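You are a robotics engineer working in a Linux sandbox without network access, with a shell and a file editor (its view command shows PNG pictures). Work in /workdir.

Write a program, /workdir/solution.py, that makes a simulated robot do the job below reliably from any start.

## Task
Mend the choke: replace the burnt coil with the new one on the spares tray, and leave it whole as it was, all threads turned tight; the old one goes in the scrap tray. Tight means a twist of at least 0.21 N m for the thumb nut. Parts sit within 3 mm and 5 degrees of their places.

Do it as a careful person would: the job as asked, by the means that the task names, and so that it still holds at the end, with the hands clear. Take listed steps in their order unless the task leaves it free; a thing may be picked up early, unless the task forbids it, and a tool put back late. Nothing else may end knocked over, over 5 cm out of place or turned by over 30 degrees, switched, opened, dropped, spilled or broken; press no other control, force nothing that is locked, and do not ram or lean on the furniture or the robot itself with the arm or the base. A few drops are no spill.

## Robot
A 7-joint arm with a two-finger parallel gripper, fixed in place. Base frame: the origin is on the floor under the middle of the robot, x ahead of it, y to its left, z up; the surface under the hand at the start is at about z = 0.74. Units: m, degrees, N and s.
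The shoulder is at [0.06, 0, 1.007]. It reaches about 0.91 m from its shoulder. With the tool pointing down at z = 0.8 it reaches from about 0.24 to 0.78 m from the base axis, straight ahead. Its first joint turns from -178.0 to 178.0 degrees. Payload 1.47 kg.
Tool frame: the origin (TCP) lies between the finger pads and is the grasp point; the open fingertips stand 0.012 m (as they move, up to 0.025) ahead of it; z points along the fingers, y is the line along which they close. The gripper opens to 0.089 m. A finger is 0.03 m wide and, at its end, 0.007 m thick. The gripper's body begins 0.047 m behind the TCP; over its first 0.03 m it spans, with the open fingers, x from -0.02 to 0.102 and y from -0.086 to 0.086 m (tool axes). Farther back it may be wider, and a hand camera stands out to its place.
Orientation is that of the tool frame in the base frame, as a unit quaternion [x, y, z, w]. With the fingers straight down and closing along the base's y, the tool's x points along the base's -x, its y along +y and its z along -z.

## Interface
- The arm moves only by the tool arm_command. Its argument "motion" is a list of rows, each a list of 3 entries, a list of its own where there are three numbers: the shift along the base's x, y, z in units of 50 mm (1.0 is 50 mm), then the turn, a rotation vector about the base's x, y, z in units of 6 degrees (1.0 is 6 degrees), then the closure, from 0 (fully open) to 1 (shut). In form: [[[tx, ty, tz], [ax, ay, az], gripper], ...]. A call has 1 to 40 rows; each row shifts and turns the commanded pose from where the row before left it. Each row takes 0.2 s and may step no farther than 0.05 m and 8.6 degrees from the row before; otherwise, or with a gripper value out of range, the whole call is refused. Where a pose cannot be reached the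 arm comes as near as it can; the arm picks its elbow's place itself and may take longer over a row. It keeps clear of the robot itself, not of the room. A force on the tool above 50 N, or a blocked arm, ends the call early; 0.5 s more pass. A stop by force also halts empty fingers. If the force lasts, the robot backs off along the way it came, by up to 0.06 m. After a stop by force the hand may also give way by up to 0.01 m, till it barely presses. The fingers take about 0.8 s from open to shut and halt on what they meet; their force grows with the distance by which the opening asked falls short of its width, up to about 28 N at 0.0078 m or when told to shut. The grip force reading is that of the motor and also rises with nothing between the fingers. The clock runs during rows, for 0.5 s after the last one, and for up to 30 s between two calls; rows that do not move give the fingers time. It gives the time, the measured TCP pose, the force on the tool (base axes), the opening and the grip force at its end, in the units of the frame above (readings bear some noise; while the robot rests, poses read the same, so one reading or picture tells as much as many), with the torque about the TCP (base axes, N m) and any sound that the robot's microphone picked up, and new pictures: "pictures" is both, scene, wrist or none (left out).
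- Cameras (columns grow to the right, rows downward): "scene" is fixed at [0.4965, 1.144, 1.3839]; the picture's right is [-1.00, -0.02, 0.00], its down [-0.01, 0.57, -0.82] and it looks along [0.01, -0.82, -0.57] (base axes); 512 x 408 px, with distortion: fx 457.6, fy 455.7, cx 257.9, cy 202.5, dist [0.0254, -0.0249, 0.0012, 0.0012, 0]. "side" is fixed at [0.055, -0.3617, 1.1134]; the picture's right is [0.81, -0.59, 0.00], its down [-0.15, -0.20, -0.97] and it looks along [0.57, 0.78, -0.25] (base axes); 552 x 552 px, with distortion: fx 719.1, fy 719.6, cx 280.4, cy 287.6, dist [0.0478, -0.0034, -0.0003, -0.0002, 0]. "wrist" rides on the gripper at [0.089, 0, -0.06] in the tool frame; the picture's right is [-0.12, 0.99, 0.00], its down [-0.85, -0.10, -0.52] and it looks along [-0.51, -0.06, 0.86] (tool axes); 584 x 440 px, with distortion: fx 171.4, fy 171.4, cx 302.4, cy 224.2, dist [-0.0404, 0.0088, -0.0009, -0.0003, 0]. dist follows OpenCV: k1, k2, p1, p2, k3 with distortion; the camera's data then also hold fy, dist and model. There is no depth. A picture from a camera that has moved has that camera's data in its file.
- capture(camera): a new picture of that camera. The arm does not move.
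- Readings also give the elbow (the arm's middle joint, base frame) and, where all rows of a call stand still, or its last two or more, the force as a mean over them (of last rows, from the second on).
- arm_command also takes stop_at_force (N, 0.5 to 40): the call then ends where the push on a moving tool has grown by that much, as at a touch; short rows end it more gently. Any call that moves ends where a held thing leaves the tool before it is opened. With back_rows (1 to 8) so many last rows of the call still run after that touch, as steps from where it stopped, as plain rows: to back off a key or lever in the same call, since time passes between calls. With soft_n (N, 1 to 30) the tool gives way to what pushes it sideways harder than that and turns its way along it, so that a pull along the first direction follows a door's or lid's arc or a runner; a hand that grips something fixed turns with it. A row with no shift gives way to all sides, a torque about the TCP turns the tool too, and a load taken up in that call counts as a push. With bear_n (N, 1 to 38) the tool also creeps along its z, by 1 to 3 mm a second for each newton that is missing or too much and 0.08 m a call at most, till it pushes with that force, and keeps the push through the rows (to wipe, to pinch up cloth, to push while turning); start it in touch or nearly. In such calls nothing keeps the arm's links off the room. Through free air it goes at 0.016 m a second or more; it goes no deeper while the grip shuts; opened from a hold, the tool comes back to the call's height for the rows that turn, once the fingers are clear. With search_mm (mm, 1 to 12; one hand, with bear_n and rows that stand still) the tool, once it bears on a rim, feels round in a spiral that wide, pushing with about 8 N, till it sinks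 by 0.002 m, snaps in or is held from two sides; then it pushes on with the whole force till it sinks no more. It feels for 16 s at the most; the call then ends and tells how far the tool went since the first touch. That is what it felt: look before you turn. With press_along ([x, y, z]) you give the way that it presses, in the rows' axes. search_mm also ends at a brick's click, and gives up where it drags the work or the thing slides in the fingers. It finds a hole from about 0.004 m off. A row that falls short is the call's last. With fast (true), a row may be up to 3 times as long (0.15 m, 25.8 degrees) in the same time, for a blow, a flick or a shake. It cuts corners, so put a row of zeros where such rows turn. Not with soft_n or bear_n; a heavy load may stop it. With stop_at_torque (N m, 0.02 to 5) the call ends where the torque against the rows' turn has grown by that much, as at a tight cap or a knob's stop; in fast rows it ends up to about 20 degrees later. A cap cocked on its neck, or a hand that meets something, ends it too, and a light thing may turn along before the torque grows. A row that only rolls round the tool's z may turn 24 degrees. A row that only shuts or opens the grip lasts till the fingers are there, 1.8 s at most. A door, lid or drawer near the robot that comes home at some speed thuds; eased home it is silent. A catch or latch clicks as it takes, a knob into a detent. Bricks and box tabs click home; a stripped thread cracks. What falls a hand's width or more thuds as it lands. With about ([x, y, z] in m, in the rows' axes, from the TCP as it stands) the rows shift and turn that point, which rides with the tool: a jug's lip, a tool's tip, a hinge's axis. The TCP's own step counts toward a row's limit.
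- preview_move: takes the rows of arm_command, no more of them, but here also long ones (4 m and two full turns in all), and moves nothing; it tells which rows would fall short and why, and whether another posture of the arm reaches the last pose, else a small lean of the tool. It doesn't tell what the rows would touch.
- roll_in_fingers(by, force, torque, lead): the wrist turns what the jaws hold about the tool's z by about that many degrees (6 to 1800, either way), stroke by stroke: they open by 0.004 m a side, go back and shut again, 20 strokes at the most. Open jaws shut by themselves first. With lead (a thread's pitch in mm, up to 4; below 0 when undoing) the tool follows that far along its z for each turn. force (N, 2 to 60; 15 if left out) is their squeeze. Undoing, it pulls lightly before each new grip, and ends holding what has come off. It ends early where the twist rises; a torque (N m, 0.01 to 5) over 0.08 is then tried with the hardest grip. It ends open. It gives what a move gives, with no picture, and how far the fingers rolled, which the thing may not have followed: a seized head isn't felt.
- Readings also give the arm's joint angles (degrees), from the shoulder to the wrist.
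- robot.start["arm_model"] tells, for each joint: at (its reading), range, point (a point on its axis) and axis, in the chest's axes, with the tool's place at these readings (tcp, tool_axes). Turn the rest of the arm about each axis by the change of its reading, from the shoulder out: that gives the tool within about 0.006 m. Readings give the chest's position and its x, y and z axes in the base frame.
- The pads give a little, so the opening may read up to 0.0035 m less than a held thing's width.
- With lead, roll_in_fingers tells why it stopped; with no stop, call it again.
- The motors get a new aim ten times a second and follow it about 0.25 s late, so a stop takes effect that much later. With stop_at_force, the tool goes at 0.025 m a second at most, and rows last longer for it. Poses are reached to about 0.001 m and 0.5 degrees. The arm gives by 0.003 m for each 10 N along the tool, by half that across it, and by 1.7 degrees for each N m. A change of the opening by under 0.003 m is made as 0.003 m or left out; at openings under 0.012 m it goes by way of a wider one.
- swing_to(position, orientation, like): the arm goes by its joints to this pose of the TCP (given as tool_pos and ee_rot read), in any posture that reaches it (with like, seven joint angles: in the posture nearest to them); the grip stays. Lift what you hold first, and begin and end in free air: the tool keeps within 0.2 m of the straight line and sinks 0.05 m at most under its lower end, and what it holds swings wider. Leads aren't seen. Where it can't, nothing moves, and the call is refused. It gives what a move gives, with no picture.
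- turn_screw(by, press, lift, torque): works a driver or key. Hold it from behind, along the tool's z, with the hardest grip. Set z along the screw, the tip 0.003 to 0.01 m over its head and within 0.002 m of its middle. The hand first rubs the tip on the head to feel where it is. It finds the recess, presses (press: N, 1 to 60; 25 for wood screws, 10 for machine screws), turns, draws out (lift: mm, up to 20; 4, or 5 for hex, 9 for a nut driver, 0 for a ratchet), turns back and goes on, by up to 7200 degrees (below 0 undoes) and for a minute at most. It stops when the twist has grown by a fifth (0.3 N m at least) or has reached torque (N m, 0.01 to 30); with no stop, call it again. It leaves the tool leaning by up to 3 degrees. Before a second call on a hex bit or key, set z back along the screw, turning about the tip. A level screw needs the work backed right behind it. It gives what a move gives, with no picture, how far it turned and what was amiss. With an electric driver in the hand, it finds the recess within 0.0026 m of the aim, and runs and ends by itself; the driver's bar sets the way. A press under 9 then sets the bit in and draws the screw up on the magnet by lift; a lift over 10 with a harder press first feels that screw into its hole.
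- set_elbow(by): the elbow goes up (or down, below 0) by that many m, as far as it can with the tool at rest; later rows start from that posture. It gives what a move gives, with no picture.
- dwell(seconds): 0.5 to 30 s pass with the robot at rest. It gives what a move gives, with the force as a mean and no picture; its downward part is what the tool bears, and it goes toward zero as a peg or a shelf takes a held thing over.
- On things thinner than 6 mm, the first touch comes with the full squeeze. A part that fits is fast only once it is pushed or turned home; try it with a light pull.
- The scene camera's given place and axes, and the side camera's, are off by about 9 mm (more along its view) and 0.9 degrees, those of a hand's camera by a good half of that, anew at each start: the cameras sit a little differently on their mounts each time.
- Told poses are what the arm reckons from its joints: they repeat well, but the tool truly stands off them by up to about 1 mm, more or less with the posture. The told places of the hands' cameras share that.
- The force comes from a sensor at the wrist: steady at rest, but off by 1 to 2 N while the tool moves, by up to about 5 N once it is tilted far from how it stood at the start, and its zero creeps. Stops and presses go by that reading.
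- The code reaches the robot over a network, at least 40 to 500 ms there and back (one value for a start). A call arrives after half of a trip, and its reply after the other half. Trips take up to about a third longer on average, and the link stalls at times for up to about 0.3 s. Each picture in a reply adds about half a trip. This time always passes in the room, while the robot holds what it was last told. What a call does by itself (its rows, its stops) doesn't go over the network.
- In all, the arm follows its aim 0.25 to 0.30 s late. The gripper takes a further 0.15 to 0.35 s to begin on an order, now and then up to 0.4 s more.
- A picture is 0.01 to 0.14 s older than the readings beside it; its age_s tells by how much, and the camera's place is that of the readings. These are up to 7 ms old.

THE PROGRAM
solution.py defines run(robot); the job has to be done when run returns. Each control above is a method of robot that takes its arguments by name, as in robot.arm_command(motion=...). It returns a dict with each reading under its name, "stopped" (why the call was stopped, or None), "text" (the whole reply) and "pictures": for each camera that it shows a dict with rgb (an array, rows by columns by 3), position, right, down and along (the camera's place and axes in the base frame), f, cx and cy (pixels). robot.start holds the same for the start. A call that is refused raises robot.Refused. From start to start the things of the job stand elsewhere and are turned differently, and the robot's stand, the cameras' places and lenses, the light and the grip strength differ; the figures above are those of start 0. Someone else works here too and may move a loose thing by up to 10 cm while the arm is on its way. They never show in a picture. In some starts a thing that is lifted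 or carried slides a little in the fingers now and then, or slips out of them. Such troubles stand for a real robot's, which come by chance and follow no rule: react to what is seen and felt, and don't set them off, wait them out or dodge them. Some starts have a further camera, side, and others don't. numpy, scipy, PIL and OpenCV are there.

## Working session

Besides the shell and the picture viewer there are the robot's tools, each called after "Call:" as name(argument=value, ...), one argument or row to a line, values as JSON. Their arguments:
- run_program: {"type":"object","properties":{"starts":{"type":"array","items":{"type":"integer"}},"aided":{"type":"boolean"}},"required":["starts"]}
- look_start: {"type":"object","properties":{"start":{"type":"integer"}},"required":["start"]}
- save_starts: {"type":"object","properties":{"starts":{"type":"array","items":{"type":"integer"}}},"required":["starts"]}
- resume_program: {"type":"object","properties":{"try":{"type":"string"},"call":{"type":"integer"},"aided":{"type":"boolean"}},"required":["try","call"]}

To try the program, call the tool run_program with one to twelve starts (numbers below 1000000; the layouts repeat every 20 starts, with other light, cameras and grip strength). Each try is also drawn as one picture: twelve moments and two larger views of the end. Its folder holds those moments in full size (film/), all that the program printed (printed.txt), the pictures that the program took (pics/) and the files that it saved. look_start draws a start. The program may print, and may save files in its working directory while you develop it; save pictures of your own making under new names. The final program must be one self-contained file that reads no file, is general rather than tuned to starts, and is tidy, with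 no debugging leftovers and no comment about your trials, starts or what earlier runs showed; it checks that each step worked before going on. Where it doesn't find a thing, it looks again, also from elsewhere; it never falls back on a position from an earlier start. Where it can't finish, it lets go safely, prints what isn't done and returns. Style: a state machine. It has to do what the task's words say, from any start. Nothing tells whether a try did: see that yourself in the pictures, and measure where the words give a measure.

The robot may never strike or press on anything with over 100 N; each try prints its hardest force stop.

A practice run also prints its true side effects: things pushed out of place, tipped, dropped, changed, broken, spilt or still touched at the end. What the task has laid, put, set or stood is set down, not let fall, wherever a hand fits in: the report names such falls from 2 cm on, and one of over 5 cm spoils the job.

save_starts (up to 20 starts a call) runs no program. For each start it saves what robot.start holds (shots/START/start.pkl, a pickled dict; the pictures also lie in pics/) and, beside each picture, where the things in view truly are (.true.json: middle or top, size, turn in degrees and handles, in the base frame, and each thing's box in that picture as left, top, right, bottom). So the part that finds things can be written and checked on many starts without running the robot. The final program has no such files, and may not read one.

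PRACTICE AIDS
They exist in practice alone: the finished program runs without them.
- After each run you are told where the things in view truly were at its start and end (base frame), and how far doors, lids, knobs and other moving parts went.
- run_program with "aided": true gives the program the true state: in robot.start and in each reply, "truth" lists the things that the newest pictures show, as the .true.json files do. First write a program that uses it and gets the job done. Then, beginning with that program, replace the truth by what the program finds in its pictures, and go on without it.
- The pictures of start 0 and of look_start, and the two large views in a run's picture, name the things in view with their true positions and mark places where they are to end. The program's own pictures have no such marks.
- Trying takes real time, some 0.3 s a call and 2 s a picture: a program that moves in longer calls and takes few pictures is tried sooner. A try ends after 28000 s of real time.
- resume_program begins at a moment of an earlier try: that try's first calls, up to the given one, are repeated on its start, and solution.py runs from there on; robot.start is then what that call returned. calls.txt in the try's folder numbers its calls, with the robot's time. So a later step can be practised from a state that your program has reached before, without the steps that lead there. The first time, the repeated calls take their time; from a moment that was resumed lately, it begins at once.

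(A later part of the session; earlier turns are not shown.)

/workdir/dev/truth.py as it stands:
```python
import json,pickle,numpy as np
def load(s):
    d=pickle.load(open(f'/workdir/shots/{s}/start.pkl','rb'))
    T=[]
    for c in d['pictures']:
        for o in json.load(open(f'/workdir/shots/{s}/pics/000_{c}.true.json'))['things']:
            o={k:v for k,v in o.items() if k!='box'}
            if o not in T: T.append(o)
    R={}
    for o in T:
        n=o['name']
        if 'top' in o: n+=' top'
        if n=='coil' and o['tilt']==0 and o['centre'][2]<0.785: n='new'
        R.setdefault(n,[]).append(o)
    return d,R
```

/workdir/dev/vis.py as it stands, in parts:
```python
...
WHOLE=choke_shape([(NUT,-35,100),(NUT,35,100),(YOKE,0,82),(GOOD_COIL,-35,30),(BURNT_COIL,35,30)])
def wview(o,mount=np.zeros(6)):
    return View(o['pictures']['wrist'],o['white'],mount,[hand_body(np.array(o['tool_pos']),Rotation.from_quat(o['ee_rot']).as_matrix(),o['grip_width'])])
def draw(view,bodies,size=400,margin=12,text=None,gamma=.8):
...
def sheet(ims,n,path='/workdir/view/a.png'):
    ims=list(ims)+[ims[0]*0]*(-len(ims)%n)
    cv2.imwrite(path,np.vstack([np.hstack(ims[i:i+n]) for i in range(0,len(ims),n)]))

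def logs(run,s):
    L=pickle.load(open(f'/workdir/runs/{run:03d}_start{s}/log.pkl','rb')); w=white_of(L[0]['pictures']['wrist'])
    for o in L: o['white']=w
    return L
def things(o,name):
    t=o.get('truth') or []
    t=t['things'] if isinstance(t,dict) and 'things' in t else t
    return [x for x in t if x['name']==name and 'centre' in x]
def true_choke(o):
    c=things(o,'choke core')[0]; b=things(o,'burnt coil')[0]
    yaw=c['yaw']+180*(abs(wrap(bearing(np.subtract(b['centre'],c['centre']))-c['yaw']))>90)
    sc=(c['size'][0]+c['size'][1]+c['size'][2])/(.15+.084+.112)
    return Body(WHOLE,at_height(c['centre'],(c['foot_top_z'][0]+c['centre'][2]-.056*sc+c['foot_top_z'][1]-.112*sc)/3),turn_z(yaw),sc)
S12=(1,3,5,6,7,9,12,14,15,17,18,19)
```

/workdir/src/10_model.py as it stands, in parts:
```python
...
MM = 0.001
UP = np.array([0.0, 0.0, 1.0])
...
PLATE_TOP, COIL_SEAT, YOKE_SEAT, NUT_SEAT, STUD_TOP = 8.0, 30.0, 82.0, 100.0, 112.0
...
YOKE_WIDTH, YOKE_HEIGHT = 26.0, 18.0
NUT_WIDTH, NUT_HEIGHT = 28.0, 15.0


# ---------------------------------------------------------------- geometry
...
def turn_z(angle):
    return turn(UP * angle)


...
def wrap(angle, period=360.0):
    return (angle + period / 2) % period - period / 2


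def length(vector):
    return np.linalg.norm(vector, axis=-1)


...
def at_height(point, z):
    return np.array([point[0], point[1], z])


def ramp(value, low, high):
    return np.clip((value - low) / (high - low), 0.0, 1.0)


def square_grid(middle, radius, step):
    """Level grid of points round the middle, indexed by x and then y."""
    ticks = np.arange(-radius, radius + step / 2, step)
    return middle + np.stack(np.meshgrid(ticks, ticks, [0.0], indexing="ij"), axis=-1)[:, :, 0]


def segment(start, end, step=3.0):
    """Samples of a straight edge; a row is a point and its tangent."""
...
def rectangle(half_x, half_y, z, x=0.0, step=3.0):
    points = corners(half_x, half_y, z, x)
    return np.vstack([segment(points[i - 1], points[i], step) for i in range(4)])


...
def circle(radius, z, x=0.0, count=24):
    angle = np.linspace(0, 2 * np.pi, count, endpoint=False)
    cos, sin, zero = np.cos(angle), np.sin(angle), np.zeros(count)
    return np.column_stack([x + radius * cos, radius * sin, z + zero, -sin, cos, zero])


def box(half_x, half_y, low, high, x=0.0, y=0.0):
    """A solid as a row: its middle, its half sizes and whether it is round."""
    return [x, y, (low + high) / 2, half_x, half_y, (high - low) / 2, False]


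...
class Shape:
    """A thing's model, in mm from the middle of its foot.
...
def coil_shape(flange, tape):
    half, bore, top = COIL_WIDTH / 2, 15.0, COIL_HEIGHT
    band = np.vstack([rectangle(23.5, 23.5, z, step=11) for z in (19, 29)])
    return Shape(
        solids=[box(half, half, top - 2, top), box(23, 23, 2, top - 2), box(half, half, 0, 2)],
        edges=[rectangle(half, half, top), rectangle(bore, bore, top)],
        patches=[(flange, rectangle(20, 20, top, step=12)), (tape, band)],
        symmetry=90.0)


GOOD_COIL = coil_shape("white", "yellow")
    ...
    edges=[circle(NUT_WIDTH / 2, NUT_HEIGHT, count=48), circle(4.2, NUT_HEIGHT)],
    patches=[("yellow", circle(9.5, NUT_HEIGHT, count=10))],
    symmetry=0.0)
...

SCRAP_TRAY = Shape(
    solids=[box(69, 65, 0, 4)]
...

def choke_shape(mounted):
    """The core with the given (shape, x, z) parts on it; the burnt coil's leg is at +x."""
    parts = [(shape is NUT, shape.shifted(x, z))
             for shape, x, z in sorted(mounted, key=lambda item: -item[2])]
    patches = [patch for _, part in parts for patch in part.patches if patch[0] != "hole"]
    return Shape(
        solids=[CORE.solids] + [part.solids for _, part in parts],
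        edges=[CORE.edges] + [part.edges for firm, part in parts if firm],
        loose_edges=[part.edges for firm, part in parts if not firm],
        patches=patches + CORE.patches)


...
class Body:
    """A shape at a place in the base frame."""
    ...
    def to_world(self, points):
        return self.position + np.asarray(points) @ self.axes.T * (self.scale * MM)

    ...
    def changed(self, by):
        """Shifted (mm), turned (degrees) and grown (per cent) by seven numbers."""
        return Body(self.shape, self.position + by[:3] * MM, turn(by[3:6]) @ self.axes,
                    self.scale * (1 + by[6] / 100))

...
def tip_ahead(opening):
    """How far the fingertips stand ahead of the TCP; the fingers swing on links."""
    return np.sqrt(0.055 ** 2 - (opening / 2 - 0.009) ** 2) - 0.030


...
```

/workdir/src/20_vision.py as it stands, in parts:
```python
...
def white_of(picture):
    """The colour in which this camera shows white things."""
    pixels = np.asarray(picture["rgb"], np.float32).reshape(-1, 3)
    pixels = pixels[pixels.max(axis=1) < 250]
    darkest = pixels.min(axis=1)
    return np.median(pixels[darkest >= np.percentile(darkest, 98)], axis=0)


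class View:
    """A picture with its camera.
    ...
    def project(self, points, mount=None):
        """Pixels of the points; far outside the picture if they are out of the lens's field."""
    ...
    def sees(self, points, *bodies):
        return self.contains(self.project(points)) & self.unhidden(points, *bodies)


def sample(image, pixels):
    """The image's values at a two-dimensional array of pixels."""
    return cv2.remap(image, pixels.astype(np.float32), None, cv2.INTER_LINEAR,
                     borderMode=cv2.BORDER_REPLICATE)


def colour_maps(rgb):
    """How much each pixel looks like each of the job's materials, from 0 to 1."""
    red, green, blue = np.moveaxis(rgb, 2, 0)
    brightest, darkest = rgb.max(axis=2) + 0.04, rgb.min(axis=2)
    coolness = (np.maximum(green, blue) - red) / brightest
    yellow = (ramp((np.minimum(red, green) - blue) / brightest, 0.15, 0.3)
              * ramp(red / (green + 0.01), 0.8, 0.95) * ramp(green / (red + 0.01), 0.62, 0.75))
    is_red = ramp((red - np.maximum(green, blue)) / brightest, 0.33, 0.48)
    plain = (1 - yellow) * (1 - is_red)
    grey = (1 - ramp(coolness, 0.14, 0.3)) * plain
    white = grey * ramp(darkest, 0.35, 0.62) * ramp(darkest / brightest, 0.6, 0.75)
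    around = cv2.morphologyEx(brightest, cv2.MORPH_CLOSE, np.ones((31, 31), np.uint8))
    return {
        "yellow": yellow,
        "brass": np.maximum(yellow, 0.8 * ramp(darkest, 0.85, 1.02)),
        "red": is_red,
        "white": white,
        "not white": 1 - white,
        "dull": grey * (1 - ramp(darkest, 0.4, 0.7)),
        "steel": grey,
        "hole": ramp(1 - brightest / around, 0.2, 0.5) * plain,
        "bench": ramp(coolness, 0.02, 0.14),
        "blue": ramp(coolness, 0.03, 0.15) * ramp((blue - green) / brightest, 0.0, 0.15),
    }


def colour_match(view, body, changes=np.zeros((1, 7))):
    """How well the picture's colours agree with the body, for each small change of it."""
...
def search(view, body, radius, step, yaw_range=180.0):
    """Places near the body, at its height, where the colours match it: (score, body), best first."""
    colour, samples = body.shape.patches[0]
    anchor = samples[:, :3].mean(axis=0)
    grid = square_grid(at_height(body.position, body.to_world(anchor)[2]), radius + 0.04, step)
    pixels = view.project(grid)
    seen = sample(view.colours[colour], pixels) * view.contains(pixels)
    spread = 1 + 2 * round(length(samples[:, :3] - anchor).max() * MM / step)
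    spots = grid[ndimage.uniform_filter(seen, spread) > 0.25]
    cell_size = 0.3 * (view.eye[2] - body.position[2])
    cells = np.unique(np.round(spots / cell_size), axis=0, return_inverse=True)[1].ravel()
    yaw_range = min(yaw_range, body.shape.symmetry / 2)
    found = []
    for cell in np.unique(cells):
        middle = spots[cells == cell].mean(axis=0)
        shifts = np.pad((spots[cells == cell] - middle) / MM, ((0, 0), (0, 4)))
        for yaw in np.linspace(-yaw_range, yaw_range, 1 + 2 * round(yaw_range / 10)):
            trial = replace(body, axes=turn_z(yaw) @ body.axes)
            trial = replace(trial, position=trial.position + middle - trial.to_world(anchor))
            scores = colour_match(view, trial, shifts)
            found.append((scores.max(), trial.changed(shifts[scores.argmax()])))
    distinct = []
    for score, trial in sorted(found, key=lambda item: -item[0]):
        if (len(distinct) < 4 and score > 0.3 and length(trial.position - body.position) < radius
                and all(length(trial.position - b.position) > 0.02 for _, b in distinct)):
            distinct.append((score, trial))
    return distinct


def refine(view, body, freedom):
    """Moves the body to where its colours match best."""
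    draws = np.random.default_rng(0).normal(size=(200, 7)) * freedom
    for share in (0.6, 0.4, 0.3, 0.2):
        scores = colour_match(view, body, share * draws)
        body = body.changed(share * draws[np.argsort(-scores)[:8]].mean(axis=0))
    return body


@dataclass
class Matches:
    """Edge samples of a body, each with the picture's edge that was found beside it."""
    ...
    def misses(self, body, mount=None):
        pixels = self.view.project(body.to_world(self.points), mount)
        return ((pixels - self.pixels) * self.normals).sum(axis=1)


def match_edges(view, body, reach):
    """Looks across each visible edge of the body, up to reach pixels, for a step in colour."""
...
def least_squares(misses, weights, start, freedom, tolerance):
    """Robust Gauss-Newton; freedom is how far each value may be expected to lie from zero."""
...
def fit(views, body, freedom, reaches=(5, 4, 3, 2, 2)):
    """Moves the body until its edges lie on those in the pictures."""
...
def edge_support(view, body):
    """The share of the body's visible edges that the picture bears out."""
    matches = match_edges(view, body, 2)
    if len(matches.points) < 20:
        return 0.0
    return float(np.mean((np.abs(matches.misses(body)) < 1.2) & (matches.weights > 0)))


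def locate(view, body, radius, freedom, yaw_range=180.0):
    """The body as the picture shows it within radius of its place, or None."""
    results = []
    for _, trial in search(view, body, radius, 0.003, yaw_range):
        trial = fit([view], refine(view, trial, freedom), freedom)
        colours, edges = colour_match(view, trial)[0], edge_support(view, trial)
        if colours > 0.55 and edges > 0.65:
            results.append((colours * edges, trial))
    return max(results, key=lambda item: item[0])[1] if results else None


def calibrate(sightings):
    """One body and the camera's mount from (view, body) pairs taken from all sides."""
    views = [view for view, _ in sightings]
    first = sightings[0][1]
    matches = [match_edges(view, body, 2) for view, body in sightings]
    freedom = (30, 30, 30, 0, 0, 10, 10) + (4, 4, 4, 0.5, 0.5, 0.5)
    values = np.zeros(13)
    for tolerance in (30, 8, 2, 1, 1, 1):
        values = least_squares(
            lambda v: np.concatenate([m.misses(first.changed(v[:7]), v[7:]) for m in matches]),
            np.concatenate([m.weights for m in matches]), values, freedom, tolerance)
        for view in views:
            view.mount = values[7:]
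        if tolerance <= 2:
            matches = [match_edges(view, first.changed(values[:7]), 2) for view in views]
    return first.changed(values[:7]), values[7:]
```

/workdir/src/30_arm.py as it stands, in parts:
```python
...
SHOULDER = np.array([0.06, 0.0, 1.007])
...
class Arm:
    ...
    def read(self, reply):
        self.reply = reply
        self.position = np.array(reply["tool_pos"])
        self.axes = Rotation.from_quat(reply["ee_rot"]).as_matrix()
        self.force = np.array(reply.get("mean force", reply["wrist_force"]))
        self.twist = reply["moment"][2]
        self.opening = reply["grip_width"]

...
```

View /workdir/view/a.png

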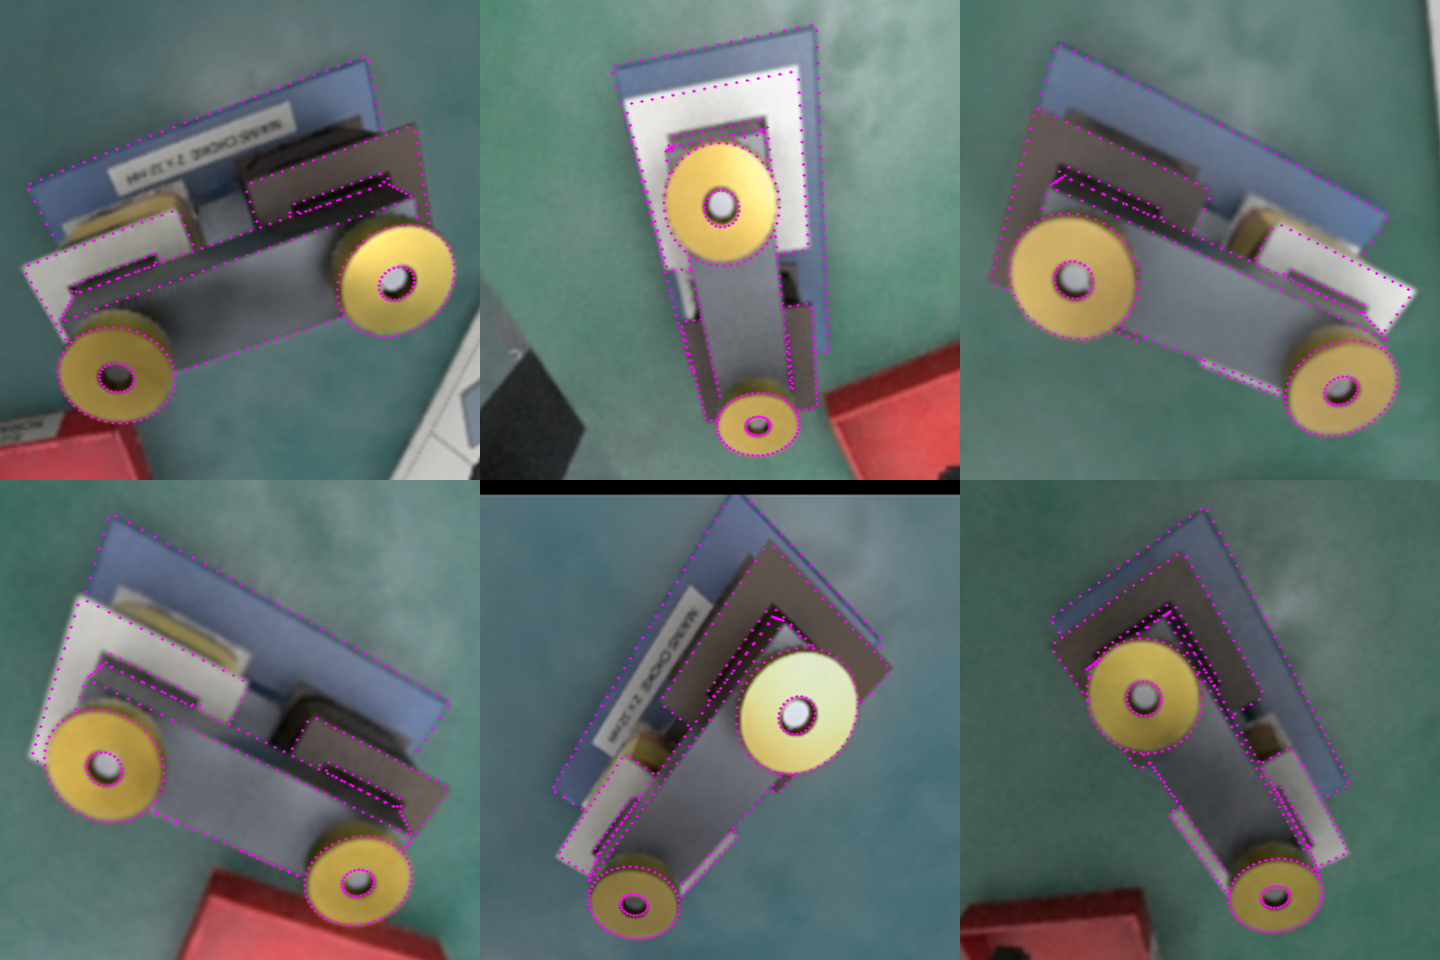

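```bash
cd /workdir && python - <<'E'
s=open('src/20_vision.py').read()
a=s.index('def calibrate')
s=s[:a]+'''def calibrate(sightings, yoke_top=None):
    """The choke and the camera's mount from (view, body) pairs taken from all sides.

    yoke_top is the height at which the yoke was felt, if it has been.
    """
    first = sightings[0][1]
    matches = [match_edges(view, body, 2) for view, body in sightings]

    def choke_of(values):
        body = first.changed(values[:7])
        rise = 0.0 if yoke_top is None else yoke_top - body.to_world((0, 0, NUT_SEAT))[2]
        return replace(body, position=body.position + rise * UP)

    freedom = (30, 30, 30, 0, 0, 10, 10) + (4, 4, 4, 0.3, 0.3, 0.3)
    values = np.zeros(13)
    for tolerance in (40, 10, 3, 1, 1, 1):
        values = least_squares(
            lambda v: np.concatenate([m.misses(choke_of(v), v[7:]) for m in matches]),
            np.concatenate([m.weights for m in matches]), values, freedom, tolerance)
        for view, _ in sightings:
            view.mount = values[7:]
        if tolerance <= 3:
            matches = [match_edges(view, choke_of(values), 2) for view, _ in sightings]
    return choke_of(values), values[7:]
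'''
open('src/20_vision.py','w').write(s)
s=open('src/10_model.py').read()
s=s.replace('("yellow", circle(9.5','("brass", circle(9.5')
open('src/10_model.py','w').write(s)
E
cd dev; cat > t1.py <<'E'
from vis import *
ims=[]; res={}
for s in S12:
    L=logs(12,s); T=true_choke(L[0]); S=[]; out=[]
    for i in (4,5,6,7,8):
        t=time.time(); v=wview(L[i])
        b=locate(v,Body(WHOLE,at_height(T.position,.74)+[.02,.02,0]),.1,(6,6,0,0,0,8,10))
        if b is None: out.append('NONE'); continue
        out.append('%.2f/%.2f'%(colour_match(v,b)[0],edge_support(v,b))); S.append((v,b))
    b,m=calibrate(S)
    for i in (9,11):
        v=wview(L[i],m); S.append((v,fit([v],b,(3,3,3,0,0,1,0))))
    b,m=calibrate(S,L[11]['tool_pos'][2]-tip_ahead(L[11]['grip_width'])); res[s]=(b.position,b.axes,b.scale,m)
    print(s,*out,((b.position-T.position)*1000).round(1),'%.1f %.3f %.3f'%(wrap(b.yaw-T.yaw),b.scale/T.scale,T.scale),m.round(1),[round(edge_support(v,b),2) for v,_ in S])
    ims.append(draw(S[-1][0],b,480))
sheet(ims[1::2],3); pickle.dump(res,open('cal12.pkl','wb'))
E
python t1.py
```

```text
1 0.71/0.92 0.84/0.80 0.89/0.83 0.68/0.81 0.90/0.81 [0.1 1.3 2.5] 1.7 0.980 1.069 [-7.7  3.8  2.2  0.2 -0.1 -0.7] [0.55, 0.44, 0.41, 0.38, 0.45, 0.6, 0.7]
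3 0.69/0.88 0.86/0.94 0.91/0.88 0.89/0.92 0.78/0.89 [0.4 0.2 1.5] -0.6 0.989 0.968 [ 0.6  3.5 -4.6  0.5 -0.   0.1] [0.82, 0.88, 0.85, 0.95, 0.85, 0.87, 0.83]
5 0.70/0.88 0.90/0.88 0.89/0.78 0.89/0.85 0.65/0.82 [-0.6 -0.8  2.1] -0.1 0.981 1.012 [-2.4  1.8 10.5  0.2 -0.1 -0.4] [0.57, 0.57, 0.77, 0.42, 0.42, 0.9, 0.85]
6 0.86/0.94 0.80/0.90 0.68/0.89 0.70/0.92 0.91/0.91 [-0.5  0.1  0.7] 0.3 0.993 1.012 [ 2.6  4.7  2.3  0.1 -0.4 -0.1] [0.95, 0.85, 0.79, 0.9, 0.68, 0.9, 0.84]
7 0.71/0.87 0.85/0.82 0.87/0.79 0.72/0.83 0.82/0.88 [ 1.  -0.7 11.4] 2.5 0.899 1.069 [-8.9  9.6 14.9  0.6 -0.4 -0.8] [0.42, 0.47, 0.36, 0.47, 0.39, 0.47, 0.49]
9 0.69/0.84 0.89/0.91 0.88/0.84 0.93/0.84 0.78/0.85 [-0.7  0.2  1.4] 0.3 0.989 1.046 [-2.2 -0.   4.  -0.1  0.8  0.3] [0.84, 0.87, 0.84, 0.85, 0.87, 0.83, 0.81]
12 0.77/0.87 0.90/0.83 0.89/0.92 0.85/0.81 0.95/0.93 [ 1.9 -1.8 -7.2] -0.4 1.077 0.980 [  4.1 -10.5 -20.4  -0.2  -0.2   0.7] [0.42, 0.59, 0.43, 0.5, 0.57, 0.76, 0.69]
14 0.56/0.92 0.89/0.81 0.89/0.76 0.82/0.76 NONE [ 1.1 -1.4  2. ] -0.8 0.984 0.997 [ 8.5 -2.3  8.1 -0.   0.1  1. ] [0.43, 0.45, 0.48, 0.47, 0.55, 0.69]
15 0.65/0.85 0.82/0.82 0.78/0.81 0.92/0.76 0.69/0.84 [-1.  -0.6  8.8] 1.7 0.916 1.035 [-5.8  4.5 16.8 -0.1  0.5 -0.4] [0.43, 0.52, 0.35, 0.39, 0.55, 0.67, 0.76]
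17 0.70/0.88 0.80/0.81 0.83/0.77 0.68/0.83 0.76/0.85 [0.4 0.2 5.3] 0.4 0.957 0.974 [-0.2  3.1  6.1  0.3 -0.1 -0.4] [0.52, 0.52, 0.55, 0.69, 0.44, 0.82, 0.83]
18 0.69/0.87 0.85/0.86 0.70/0.87 0.82/0.88 0.91/0.88 [-0.9  0.3  0.6] 0.1 0.995 1.035 [-3.3  2.5  4.3 -0.2  0.4 -0.2] [0.85, 0.78, 0.86, 0.83, 0.69, 0.93, 0.84]
19 0.76/0.88 0.85/0.86 0.88/0.86 0.93/0.89 0.75/0.91 [ 1.5 -0.9  8.2] -0.4 0.920 1.012 [ 2.6  7.2 16.9 -0.1  0.3  0.1] [0.36, 0.45, 0.48, 0.4, 0.49, 0.69, 0.81]
```

```bash
cd /workdir/dev; cat > t1.py <<'E'
from vis import *
ims=[]; res={}
for s in S12:
    L=logs(12,s); T=true_choke(L[0]); S=[]; out=[]
    for i in (4,5,6,7,8,9,10):
        t=time.time(); v=wview(L[i])
        b=locate(v,T,.03,(6,6,0,0,0,8,10),10)
        if b is None: out.append('NONE'); continue
        out.append('%.2f'%(edge_support(v,b))); S.append((v,b))
    b,m=calibrate(S,L[11]['tool_pos'][2]-tip_ahead(L[11]['grip_width'])); res[s]=(b.position,b.axes,b.scale,m)
    print(s,*out,((b.position-T.position)*1000).round(1),'%.1f %.3f %.3f'%(wrap(b.yaw-T.yaw),b.scale/T.scale,T.scale),m.round(1),[round(edge_support(v,b),2) for v,_ in S])
    ims.append(draw(S[-1][0],b,480))
sheet(ims[1::2],3); pickle.dump(res,open('cal12.pkl','wb'))
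E
python t1.py
```

```text
1 0.92 0.67 0.84 0.81 0.81 0.79 0.72 [0.4 0.5 1.2] 0.5 0.993 1.069 [-5.4  2.7  1.4  0.2 -0.2  0.2] [0.91, 0.79, 0.85, 0.82, 0.79, 0.84, 0.73]
3 0.88 0.95 0.89 0.92 0.89 0.91 0.84 [0.5 0.2 0.4] -0.6 1.000 0.968 [ 0.7  1.9 -5.6 -0.3 -0.1  0.1] [0.85, 0.95, 0.9, 0.95, 0.9, 0.94, 0.84]
5 0.88 0.89 0.79 0.85 0.83 0.86 0.85 [ 0.4 -0.3 -0.3] 0.1 1.005 1.012 [-1.6  0.2  5.5 -0.1 -0.2 -0.5] [0.83, 0.88, 0.85, 0.88, 0.86, 0.82, 0.79]
6 0.94 0.89 0.89 0.92 0.90 0.92 0.86 [-0.3  0.2  0. ] 0.3 1.000 1.012 [ 2.1  3.9  0.6 -0.1 -0.3 -0.1] [0.96, 0.9, 0.87, 0.9, 0.91, 0.89, 0.82]
7 0.87 0.82 0.79 0.83 0.86 0.85 0.69 [-0.6 -0.3  1.9] -0.2 0.987 1.069 [-6.2  5.6  2.5  0.2 -0.3  0.1] [0.84, 0.81, 0.8, 0.85, 0.81, 0.81, 0.79]
9 0.84 0.90 0.83 0.84 0.84 0.78 0.75 [-0.7  0.3  1.1] 0.2 0.992 1.046 [-1.9  0.4  3.3  0.   0.7  0.3] [0.77, 0.78, 0.86, 0.83, 0.85, 0.82, 0.78]
12 0.86 0.85 0.92 0.83 0.92 0.75 0.79 [ 0.3 -0.5  0.6] 0.6 0.997 0.980 [ 2.4 -5.5 -5.3  0.  -0.1 -0.1] [0.85, 0.85, 0.91, 0.85, 0.93, 0.89, 0.82]
14 0.93 0.80 0.75 0.77 0.80 NONE NONE [0.6 0.6 0.3] 0.3 1.001 0.997 [ 5.5 -3.3  5.4 -0.2  0.1  0.1] [0.94, 0.82, 0.76, 0.71, 0.8]
15 0.85 0.82 0.81 0.77 0.83 0.78 NONE [-0.1  0.   1.7] 0.8 0.985 1.035 [-3.6  1.8  8.  -0.3  0.1 -0.1] [0.83, 0.79, 0.81, 0.77, 0.84, 0.85]
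17 0.89 0.80 0.76 0.87 0.85 NONE 0.76 [0.6 0.6 2.4] 0.4 0.987 0.974 [-0.   2.   2.4  0.3 -0.1 -0.2] [0.77, 0.83, 0.8, 0.87, 0.84, 0.77]
18 0.88 0.86 0.87 0.88 0.89 0.87 0.83 [-0.6  0.4  0.3] -0.1 0.997 1.035 [-2.4  1.5  3.1 -0.4  0.2 -0.1] [0.88, 0.9, 0.92, 0.94, 0.89, 0.89, 0.82]
19 0.89 0.86 0.86 0.88 0.91 0.89 0.83 [ 0.2 -0.1 -0.1] -0.0 1.002 1.012 [ 1.9  4.4  6.2 -0.1  0.1 -0.4] [0.87, 0.88, 0.88, 0.91, 0.88, 0.87, 0.82]
```

View /workdir/view/a.png

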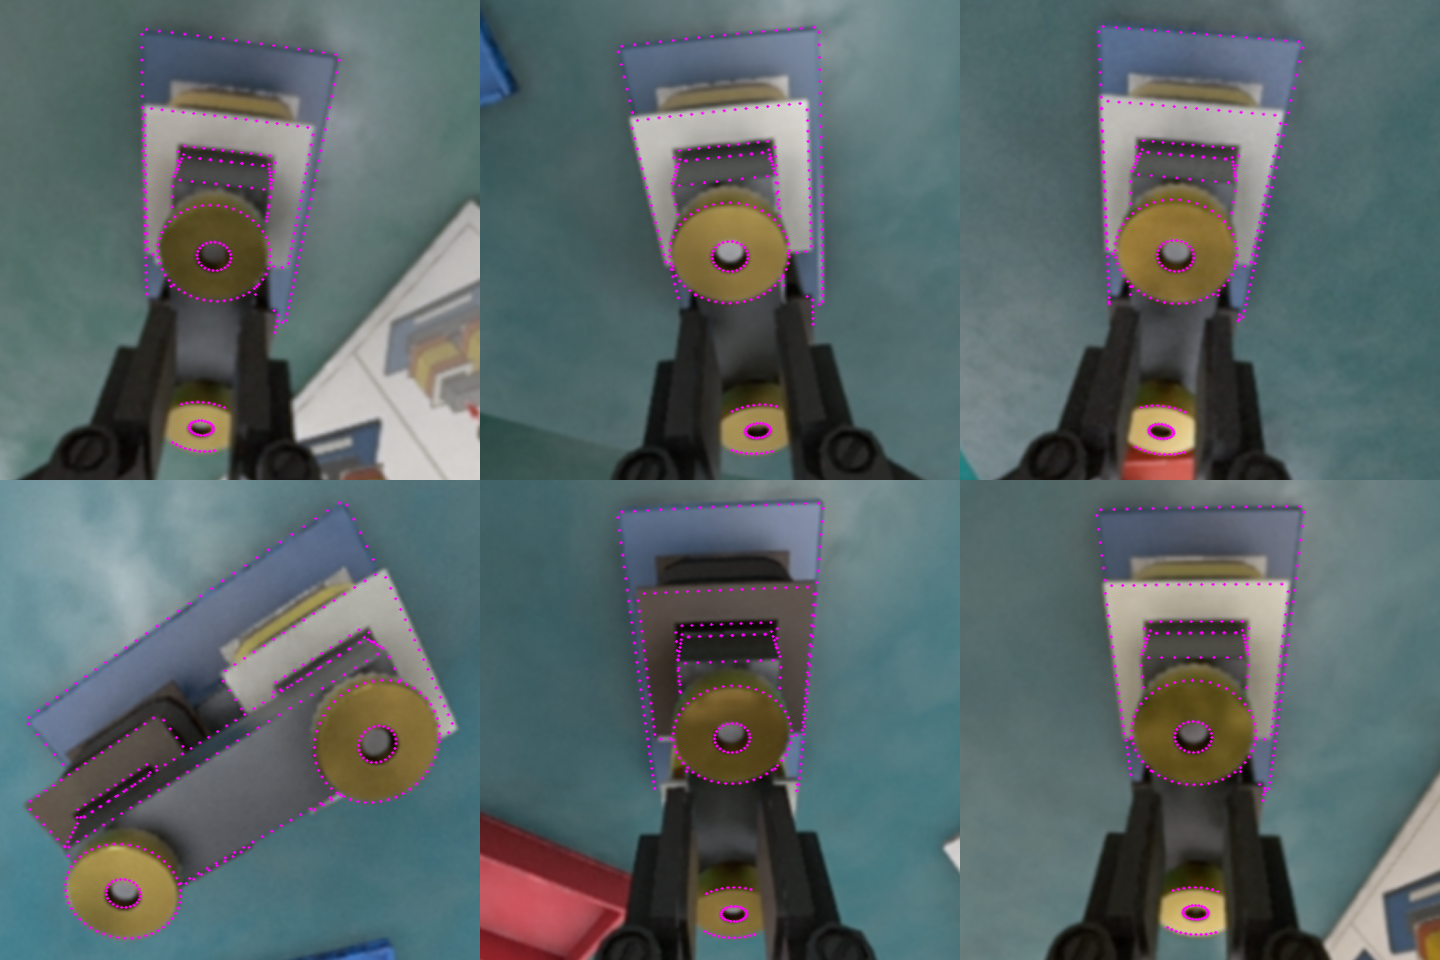

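```bash
cd /workdir/dev; cat > t3.py <<'E'
from vis import *
import itertools
def hand(position,axes,opening):
    half, tip = opening / 2 / MM, tip_ahead(opening) / MM
    solids=[box(22,52,-80,-47),box(40,55,-155,-80),box(50,50,-300,-155),box(20,18,-88,-45,x=88),box(20,25,-145,-85,x=-62)]
    for side in (-1, 1):
        solids += [box(17, 5.5, tip - 48, tip + 2, y=side * (half + 3.5)),
                   box(12, 8, tip - 60, tip - 8, y=side * (half + 8)),
                   box(20, 22, -90, tip - 44, y=side * (half + 20))]
    return Body(Shape(solids), position, axes)
def wire(im,v,b,M):
    for s in b.shape.solids:
        C=np.array(list(itertools.product((-1,1),repeat=3)))
        P=v.project(b.to_world(s[:3]+C*s[3:6]))*M[0,0]+M[:,2]
        for i,j in itertools.combinations(range(8),2):
            if abs(C[i]-C[j]).sum()==2: cv2.line(im,tuple(P[i].astype(int).tolist()),tuple(P[j].astype(int).tolist()),(255,0,255),1,cv2.LINE_AA)
ims=[]
for s,i,c in ((6,0,'side'),(3,0,'side'),(5,0,'scene'),(3,14,'scene'),(17,14,'scene'),(18,14,'scene')):
    o=logs(12,s)[i]; p=o['pictures'][c]; v=View(p,white_of(p))
    b=hand(np.array(o['tool_pos']),Rotation.from_quat(o['ee_rot']).as_matrix(),o['grip_width'])
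    q=b.to_world((0,0,-100)); cc=v.project(q); h=.2*v.focus[0]/length(q-v.eye); k=250/h
    M=np.array([[k,0,250-k*cc[0]],[0,k,250-k*cc[1]]])
    im=cv2.warpAffine(((p['rgb'][...,::-1]/255.)**.7*255).astype(np.uint8),M,(500,500),flags=cv2.INTER_CUBIC); wire(im,v,b,M); ims.append(im)
sheet(ims,3)
from truth import load
for s in range(20):
    d,T=load(s); print(s,[(k,T[k][0]['size']) for k in ('scrap tray','spares tray','leaflet') if k in T])
E
python t3.py
```

```text
0 [('scrap tray', [0.133, 0.124, 0.026])]
1 [('scrap tray', [0.13, 0.134, 0.028]), ('leaflet', [0.435, 0.199, 0.275])]
2 []
3 [('scrap tray', [0.139, 0.126, 0.03]), ('leaflet', [0.422, 0.194, 0.267])]
4 [('scrap tray', [0.144, 0.134, 0.027]), ('leaflet', [0.452, 0.207, 0.286])]
5 [('scrap tray', [0.148, 0.131, 0.028])]
6 []
7 [('spares tray', [0.127, 0.127, 0.01]), ('leaflet', [0.425, 0.195, 0.269])]
8 [('spares tray', [0.131, 0.131, 0.011])]
9 [('scrap tray', [0.141, 0.138, 0.03]), ('leaflet', [0.391, 0.18, 0.247])]
10 []
11 [('scrap tray', [0.151, 0.121, 0.029]), ('spares tray', [0.129, 0.129, 0.01])]
12 [('scrap tray', [0.139, 0.131, 0.026]), ('leaflet', [0.422, 0.193, 0.266])]
13 []
14 [('scrap tray', [0.138, 0.137, 0.027]), ('spares tray', [0.123, 0.123, 0.009])]
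15 [('scrap tray', [0.142, 0.134, 0.028]), ('leaflet', [0.432, 0.198, 0.273])]
16 []
17 [('scrap tray', [0.13, 0.132, 0.029])]
18 [('scrap tray', [0.129, 0.127, 0.029])]
19 []
```

View /workdir/view/a.png

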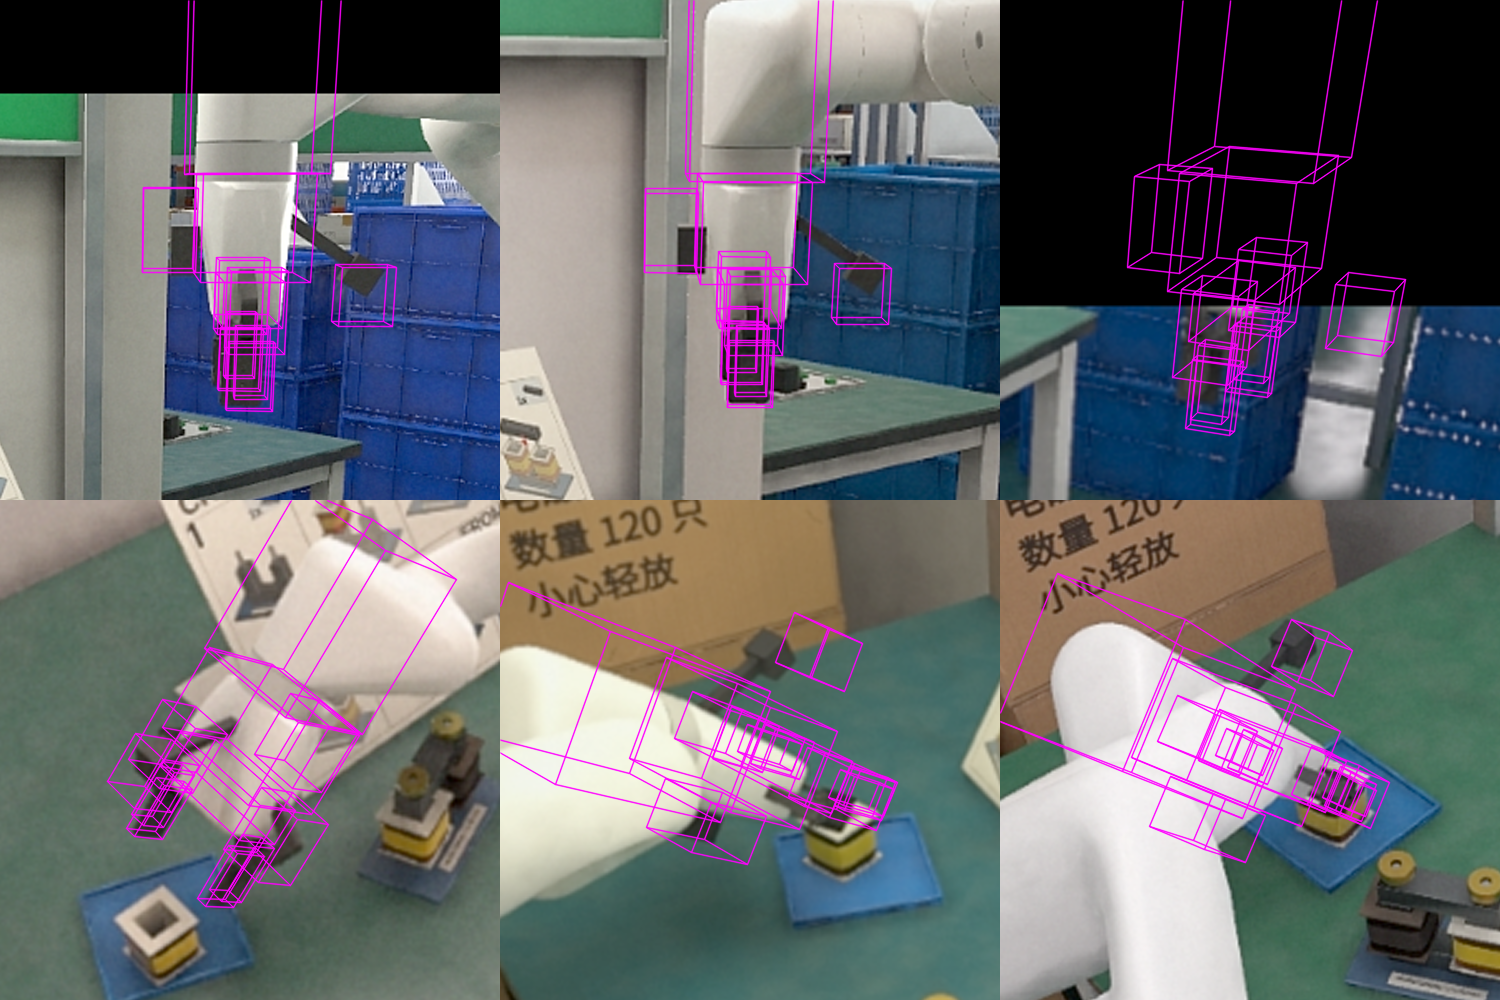

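```bash
cd /workdir && python - <<'E'
s=open('src/10_model.py').read()
a=s.index('SCRAP_TRAY = '); b=s.index('def choke_shape')
s=s[:a]+'''
def tray_shape(colour, half, height):
    rim = half - 2
    return Shape(
        solids=[box(half, half, 0, TRAY_FLOOR)] + [box(2, half, 0, height, x=x) for x in (-rim, rim)]
        + [box(half, 2, 0, height, y=y) for y in (-rim, rim)],
        patches=[(colour, rectangle(half - 10, half - 10, height, step=12)),
                 ("not " + colour, rectangle(half + 12, half + 12, height / 2, step=12))],
        symmetry=90.0)


SCRAP_TRAY = tray_shape("red", 68, 28)
SPARES_TRAY = tray_shape("deep blue", 64, 10)


def leaflet_shape():
    """A card that leans back from its foot."""
    def on_face(x, share):
        return x, 195 * share, 270 * share

    return Shape(
        solids=[box(215, 97 * (1 - share), 0, 270 * share, y=100 + 97 * share)
                for share in np.linspace(0.05, 0.95, 10)],
        patches=[("white", segment(on_face(-30, 0.1), on_face(30, 0.1), 10)),
                 ("white", segment(on_face(-190, 0.04), on_face(190, 0.04), 15)),
                 ("white", segment(on_face(-190, 0.4), on_face(190, 0.4), 15)),
                 ("bench", segment((-190, -20, 0), (190, -20, 0), 30))]
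        + [("not white", segment(on_face(x, 0), on_face(x, 0.4), 20)) for x in (-240, 240)])


LEAFLET = leaflet_shape()


'''+s[b:]
s=s.replace("NUT_WIDTH, NUT_HEIGHT = 28.0, 15.0\n","NUT_WIDTH, NUT_HEIGHT = 28.0, 15.0\nTRAY_FLOOR = 4.0\n")
s=s.replace('''        patches=[(flange, rectangle(20, 20, top, step=12)), (tape, band)],''','''        patches=[(flange, rectangle(20, 20, top, step=9)), (tape, band),
                 ("not white", rectangle(8, 8, top, step=6)),
                 ("not white", rectangle(30, 30, top, step=11))],''')
s=s.replace('''for patch in part.patches if patch[0] != "hole"]''','''for patch in part.patches
               if patch[0] not in ("hole", "not white")]''')
open('src/10_model.py','w').write(s)
s=open('src/20_vision.py').read()
s=s.replace('''        "not white": 1 - white,
''','').replace('''0.0, 0.15),
    }
''','''0.0, 0.15),
        "deep blue": ramp(coolness, 0.4, 0.55) * ramp((blue - green) / brightest, 0.2, 0.33),
    }
    return {**maps, **{"not " + colour: 1 - share for colour, share in maps.items()}}
''').replace('''    return {
        "yellow": yellow,''','''    maps = {
        "yellow": yellow,''')
open('src/20_vision.py','w').write(s)
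E
cd dev; cat > t4.py <<'E'
from vis import *
from truth import load
def rep(v,shape,p,step):
    t=time.time(); c=search(v,Body(shape,np.array([.06,0,.74])),.95,step)
    return '['+' '.join('%.2f@%d'%(sc,length((b.position-p)[:2])*1000) for sc,b in c[:1]+[x for x in c if length((x[1].position-c[0][1].position))>.1][:1])+']%.1f'%(time.time()-t)
for s in range(20):
    d,T=load(s); p=d['pictures']['scene']; v=View(p,white_of(p))
    print(s,rep(v,WHOLE,T['choke core'][0]['centre'],.006))
for s in S12:
    L=logs(12,s); d,T=load(s); V=[wview(o) for o in L[1:4]]
    tr=lambda n:[x for o in L for x in things(o,n)]
    lf=tr('leaflet')[0]; lf=np.array(lf['centre'])-turn_z(lf['yaw'])[:,1]*lf['size'][1]/2
    print(s,'C',*[rep(v,WHOLE,T['choke core'][0]['centre'],.006) for v in V],'R',*[rep(v,SCRAP_TRAY,T['scrap tray top'][0]['top'],.008) for v in V])
    print('    B',*[rep(v,SPARES_TRAY,tr('spares tray')[0]['centre'],.008) for v in V],'L',*[rep(v,LEAFLET,lf,.012) for v in V])
E
python t4.py
```

```text
0 [0.91@8 0.67@611]2.1
1 [0.93@8]1.6
2 [0.90@17 0.48@290]1.3
3 [0.89@3]1.3
4 [0.95@8 0.51@227]2.1
5 [0.94@24 0.55@343]1.1
6 [0.92@28]2.3
7 [0.94@19]5.5
8 [0.85@31]1.1
9 [0.94@17 0.58@1127]3.2
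10 [0.96@8 0.52@281]3.6
11 [0.76@28 0.55@1076]1.8
12 [0.91@15 0.50@250]2.1
13 [0.86@3 0.46@438]3.0
14 [0.94@4 0.57@264]3.5
15 [0.94@15]1.7
16 [0.89@19 0.44@196]1.3
17 [0.93@31 0.52@194]1.6
18 [0.94@11 0.51@477]1.1
19 [0.95@18 0.58@566]4.3
1 C [0.95@13]2.4 [0.80@8 0.51@426]2.1 [0.89@5 0.46@238]1.2 R [0.96@9]0.1 [1.00@9]0.1 [0.93@7]0.0
    B []0.0 [0.97@11]0.0 [0.94@8]0.0 L [0.85@44 0.82@223]1.4 [0.86@69 0.78@149]0.9 [0.74@69 0.71@173]0.5
3 C [0.80@7 0.61@419]3.4 [0.62@3 0.56@592]3.8 [0.90@5 0.53@571]2.7 R [0.93@8]0.0 [0.94@8]0.0 [1.00@14]0.0
    B [0.89@14 0.76@1477]0.1 [0.87@7 0.68@1307]0.1 [0.93@6]0.0 L [0.86@61 0.84@84]2.0 [0.88@26 0.82@127]1.9 [0.83@48 0.80@192]1.7
5 C [0.94@3 0.56@377]1.4 [0.84@4 0.46@345]0.8 [0.93@3]1.4 R [0.95@2]0.1 [0.88@5]0.1 [0.99@10]0.1
    B [0.85@17]0.0 [0.89@11]0.0 [0.90@11]0.0 L [0.85@186 0.85@52]1.0 [0.85@63 0.78@197]0.9 [0.78@244]0.8
6 C [0.98@5 0.57@532]2.3 [0.82@4 0.56@668]1.5 [0.95@4 0.53@631]1.4 R [1.00@2]0.1 [0.96@7]0.0 [1.00@6]0.0
    B [0.79@9]0.0 [0.89@3]0.0 [0.93@3]0.0 L [0.84@23]1.4 [0.86@57]1.3 [0.83@87 0.77@258]1.0
7 C [0.94@15 0.58@511]2.9 [0.77@9 0.56@515]3.8 [0.87@9 0.56@353]3.0 R [0.99@12]0.1 [0.99@21]0.0 []0.0
    B [0.88@30]0.0 [0.94@18]0.0 [0.95@16]0.0 L [0.89@5]1.7 [0.85@32 0.82@179]1.6 [0.84@27]1.2
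9 C [0.91@8 0.61@402]1.6 [0.78@4 0.59@248]2.5 [0.89@5 0.58@261]2.8 R [1.00@4]0.1 [0.92@10]0.1 [1.00@26 0.65@80]0.1
    B [0.89@13]0.0 [0.85@9]0.0 [0.94@9]0.0 L [0.86@4]1.3 [0.91@38]1.1 [0.86@38]1.1
12 C [0.91@6 0.49@231]0.8 [0.59@6 0.58@436]2.3 [0.92@6 0.47@215]2.2 R [1.00@5]0.1 [1.00@12]0.1 [1.00@22]0.1
    B [0.93@7]0.0 [1.00@9]0.0 [0.97@7]0.0 L [0.83@61 0.82@57]0.8 [0.88@25]0.8 [0.77@63 0.75@222]0.6
14 C [0.87@18 0.54@241]0.7 [0.66@6 0.55@236]0.7 [0.94@4]1.1 R [1.00@10]0.1 [0.97@7]0.1 [1.00@95]0.1
    B []0.0 [0.93@10]0.0 [0.93@11]0.0 L [0.82@44]0.7 [0.79@48 0.75@188]0.6 [0.69@241 0.66@112]0.5
15 C [0.96@6 0.52@324]0.6 [0.76@5 0.53@313]0.9 [0.89@11]0.6 R [0.98@6]0.1 [0.98@21]0.0 [0.97@21]0.0
    B []0.0 [0.74@10]0.0 [0.81@9]0.0 L [0.81@98 0.81@48]0.9 [0.81@40 0.75@266]0.8 [0.72@87 0.69@85]0.5
17 C [0.88@4 0.53@268]0.9 [0.75@4 0.47@262]0.5 [0.93@4 0.55@348]0.5 R [1.00@4]0.1 [0.97@8]0.0 [0.94@12]0.0
    B [0.87@11]0.0 [0.92@11]0.0 [0.92@16]0.0 L [0.79@132 0.73@211]0.9 [0.75@45 0.74@259]0.8 [0.75@178 0.73@57]0.6
18 C [0.90@2 0.46@308]1.8 [0.78@2 0.43@263]2.8 [0.96@2 0.42@238]2.4 R [0.99@5]0.0 [0.94@2]0.1 [0.99@2]0.0
    B [0.91@6]0.0 [0.95@6]0.0 [0.93@6]0.0 L [0.87@47 0.81@146]1.3 [0.84@94 0.83@18]0.9 [0.77@79 0.75@239]0.5
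19 C [0.84@16 0.56@428]2.4 [0.70@4 0.53@635]2.5 [0.90@4]2.5 R [0.97@8]0.1 [1.00@11]0.1 [1.00@0]0.0
    B [0.90@15]0.0 [0.89@7]0.0 [0.95@7]0.0 L [0.86@75 0.84@24]1.5 [0.85@65 0.75@238]1.3 [0.81@62 0.76@236]1.1
```

```bash
cd /workdir && python - <<'E'
s=open('src/10_model.py').read()
a=s.index('        patches=[("white", segment(on_face(-30'); b=s.index('LEAFLET = ')
s=s[:a]+'''        patches=[("white", segment(on_face(-30, 0.05), on_face(30, 0.05), 10)),
                 ("white", segment(on_face(-190, 0.03), on_face(190, 0.03), 15)),
                 ("bench", segment((-190, -15, 0), (190, -15, 0), 30))]
        + [("white", segment(on_face(x * 150, 0.03), on_face(x * 210, 0.03), 8)) for x in (-1, 1)]
        + [("not white", segment(on_face(x * 220, 0.03), on_face(x * 280, 0.03), 8)) for x in (-1, 1)])


'''+s[b:]
open('src/10_model.py','w').write(s)
s=open('src/20_vision.py').read()
a=s.index('def refine'); b=s.index('@dataclass\nclass Matches')
s=s[:a]+'''def refine(views, body, freedom):
    """Moves the body to where its colours match best."""
    draws = np.random.default_rng(0).normal(size=(200, 7)) * freedom
    for share in (0.6, 0.4, 0.3, 0.2):
        scores = sum(colour_match(view, body, share * draws) for view in views)
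        body = body.changed(share * draws[np.argsort(-scores)[:8]].mean(axis=0))
    return body


def spot(views, body, radius, step=0.007):
    """Rough places of the body in pictures taken from afar, the likeliest first."""
    found = []
    for view in views:
        for _, trial in search(view, body, radius, step):
            trial = refine(views, trial, (2 * step / MM, 2 * step / MM, 0, 0, 0, 6, 3))
            scores = [colour_match(other, trial)[0] for other in views]
            if max(scores) > 0.6:
                found.append((np.mean(scores), trial))
    return [trial for _, trial in best_apart(found, 0.04)]


'''+s[b:]
a=s.index('    distinct = []'); b=s.index('def refine')
s=s[:a]+'''    return best_apart([(score, trial) for score, trial in found
                       if score > 0.35 and length(trial.position - body.position) < radius], 0.02)


def best_apart(found, gap):
    """The best few of the (score, body) pairs that lie at least the gap apart."""
    kept = []
    for score, body in sorted(found, key=lambda item: -item[0]):
        if len(kept) < 4 and all(length(body.position - b.position) > gap for _, b in kept):
            kept.append((score, body))
    return kept


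'''+s[b:]
s=s.replace('refine(view, trial, freedom)','refine([view], trial, freedom)')
s+='''

def plain_bench(views, middle, things):
    """Cells of the bench top, and for each how far the bare top is seen to reach round it."""
    step = 0.005
    grid = square_grid(middle, 0.55, step)
    seen, rough = np.zeros((2, *grid.shape[:2]), bool)
    for view in views:
        tones = cv2.GaussianBlur(np.log(view.rgb + 0.08), (0, 0), 0.8)
        slope = np.hypot(*(length(np.gradient(tones, axis=axis)) for axis in (0, 1)))
        marks = (slope > 0.045) | (view.colours["white"] + view.colours["red"] > 0.9)
        pixels = view.project(grid)
        visible = view.sees(grid.reshape(-1, 3), *things).reshape(seen.shape)
        seen |= visible
        rough |= visible & (sample(cv2.dilate(marks.astype(np.float32), None), pixels) > 0.3)
    room = ndimage.distance_transform_edt(seen & ~rough) * step
    return grid, room, seen, rough
'''
open('src/20_vision.py','w').write(s)
E
cd dev; cat > t4.py <<'E'
from vis import *
from truth import load
cal=pickle.load(open('cal12.pkl','rb')); ims=[]
for s in S12:
    L=logs(12,s); d,T=load(s); p,ax,sc,m=cal[s]; V=[wview(o,m) for o in L[1:5]]; C=Body(WHOLE,p,ax,sc)
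    tr=lambda n:[x for o in L for x in things(o,n)]
    lf=tr('leaflet')[0]; lfp=np.array(lf['centre'])-turn_z(lf['yaw'])[:,1]*lf['size'][1]/2
    t=time.time()
    B=[spot(V[:3],Body(sh,p),.6,st)[0] for sh,st in ((LEAFLET,.012),(SCRAP_TRAY,.007),(SPARES_TRAY,.007))]
    n=spot(V[:3],Body(GOOD_COIL,B[2].position+UP*.004,scale=sc),.08,.004)[0]
    t1=time.time()-t
    grid,room,seen,rough=plain_bench(V,p,B+[C,n])
    e=lambda b,q:((b.position-q)[:2]*1000).round()
    print(s,((B[0].position-lfp)@turn_z(lf['yaw'])*1000)[:2].round(),round(wrap(B[0].yaw-lf['yaw'])),e(B[1],T['scrap tray top'][0]['top']),e(B[2],tr('spares tray')[0]['centre']),e(n,T['new'][0]['centre']),round(wrap(n.yaw-T['new'][0]['yaw'],90)),'%.1f %.1f'%(t1,time.time()-t))
    im=np.dstack([seen*80,np.clip(room*2500,0,255),rough*255]).astype(np.uint8)
    r=length((grid-SHOULDER)[...,:2]); im[(abs(r-.3)<.003)|(abs(r-.66)<.003)]=255
    ims.append(cv2.resize(im[::-1,::-1],None,fx=2,fy=2,interpolation=0))
sheet(ims,4)
E
python t4.py
```

```text
1 [-1. -3.] 0 [-0. -0.] [-0. -5.] [ 0. -4.] 1 3.6 5.5
3 [ 3. -4.] 0 [-1.  3.] [-6. -3.] [-1. -2.] 0 5.7 7.4
5 [ 2. -3.] 1 [-1. -3.] [ 0. -4.] [ 0. -2.] 6 3.9 5.5
6 [-0. -4.] 0 [-2. -2.] [ 2. -0.] [-0. -2.] 3 3.9 5.6
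7 [-2. -1.] -1 [12.  1.] [ 4. -8.] [ 4. -2.] -5 5.4 7.1
9 [-3.  0.] 0 [-1.  7.] [7. 3.] [3. 3.] 0 4.3 6.0
12 [-2. -5.] 0 [-1. -1.] [2. 2.] [-1. -3.] -5 3.4 5.1
14 [13. -4.] 0 [ 1. -2.] [1. 0.] [-1.  0.] -7 2.7 4.3
15 [-4. -4.] 0 [2. 6.] [ -8. -13.] [-5.  1.] 1 2.9 4.5
17 [4. 1.] 0 [4. 3.] [ 4. -4.] [5. 0.] 4 3.4 5.1
18 [ 1. -2.] 1 [-1. -2.] [ 5. -1.] [ 0. -4.] 2 4.0 5.7
19 [-0. -5.] 0 [-5.  1.] [-5. -0.] [2. 0.] 5 4.7 6.4
```

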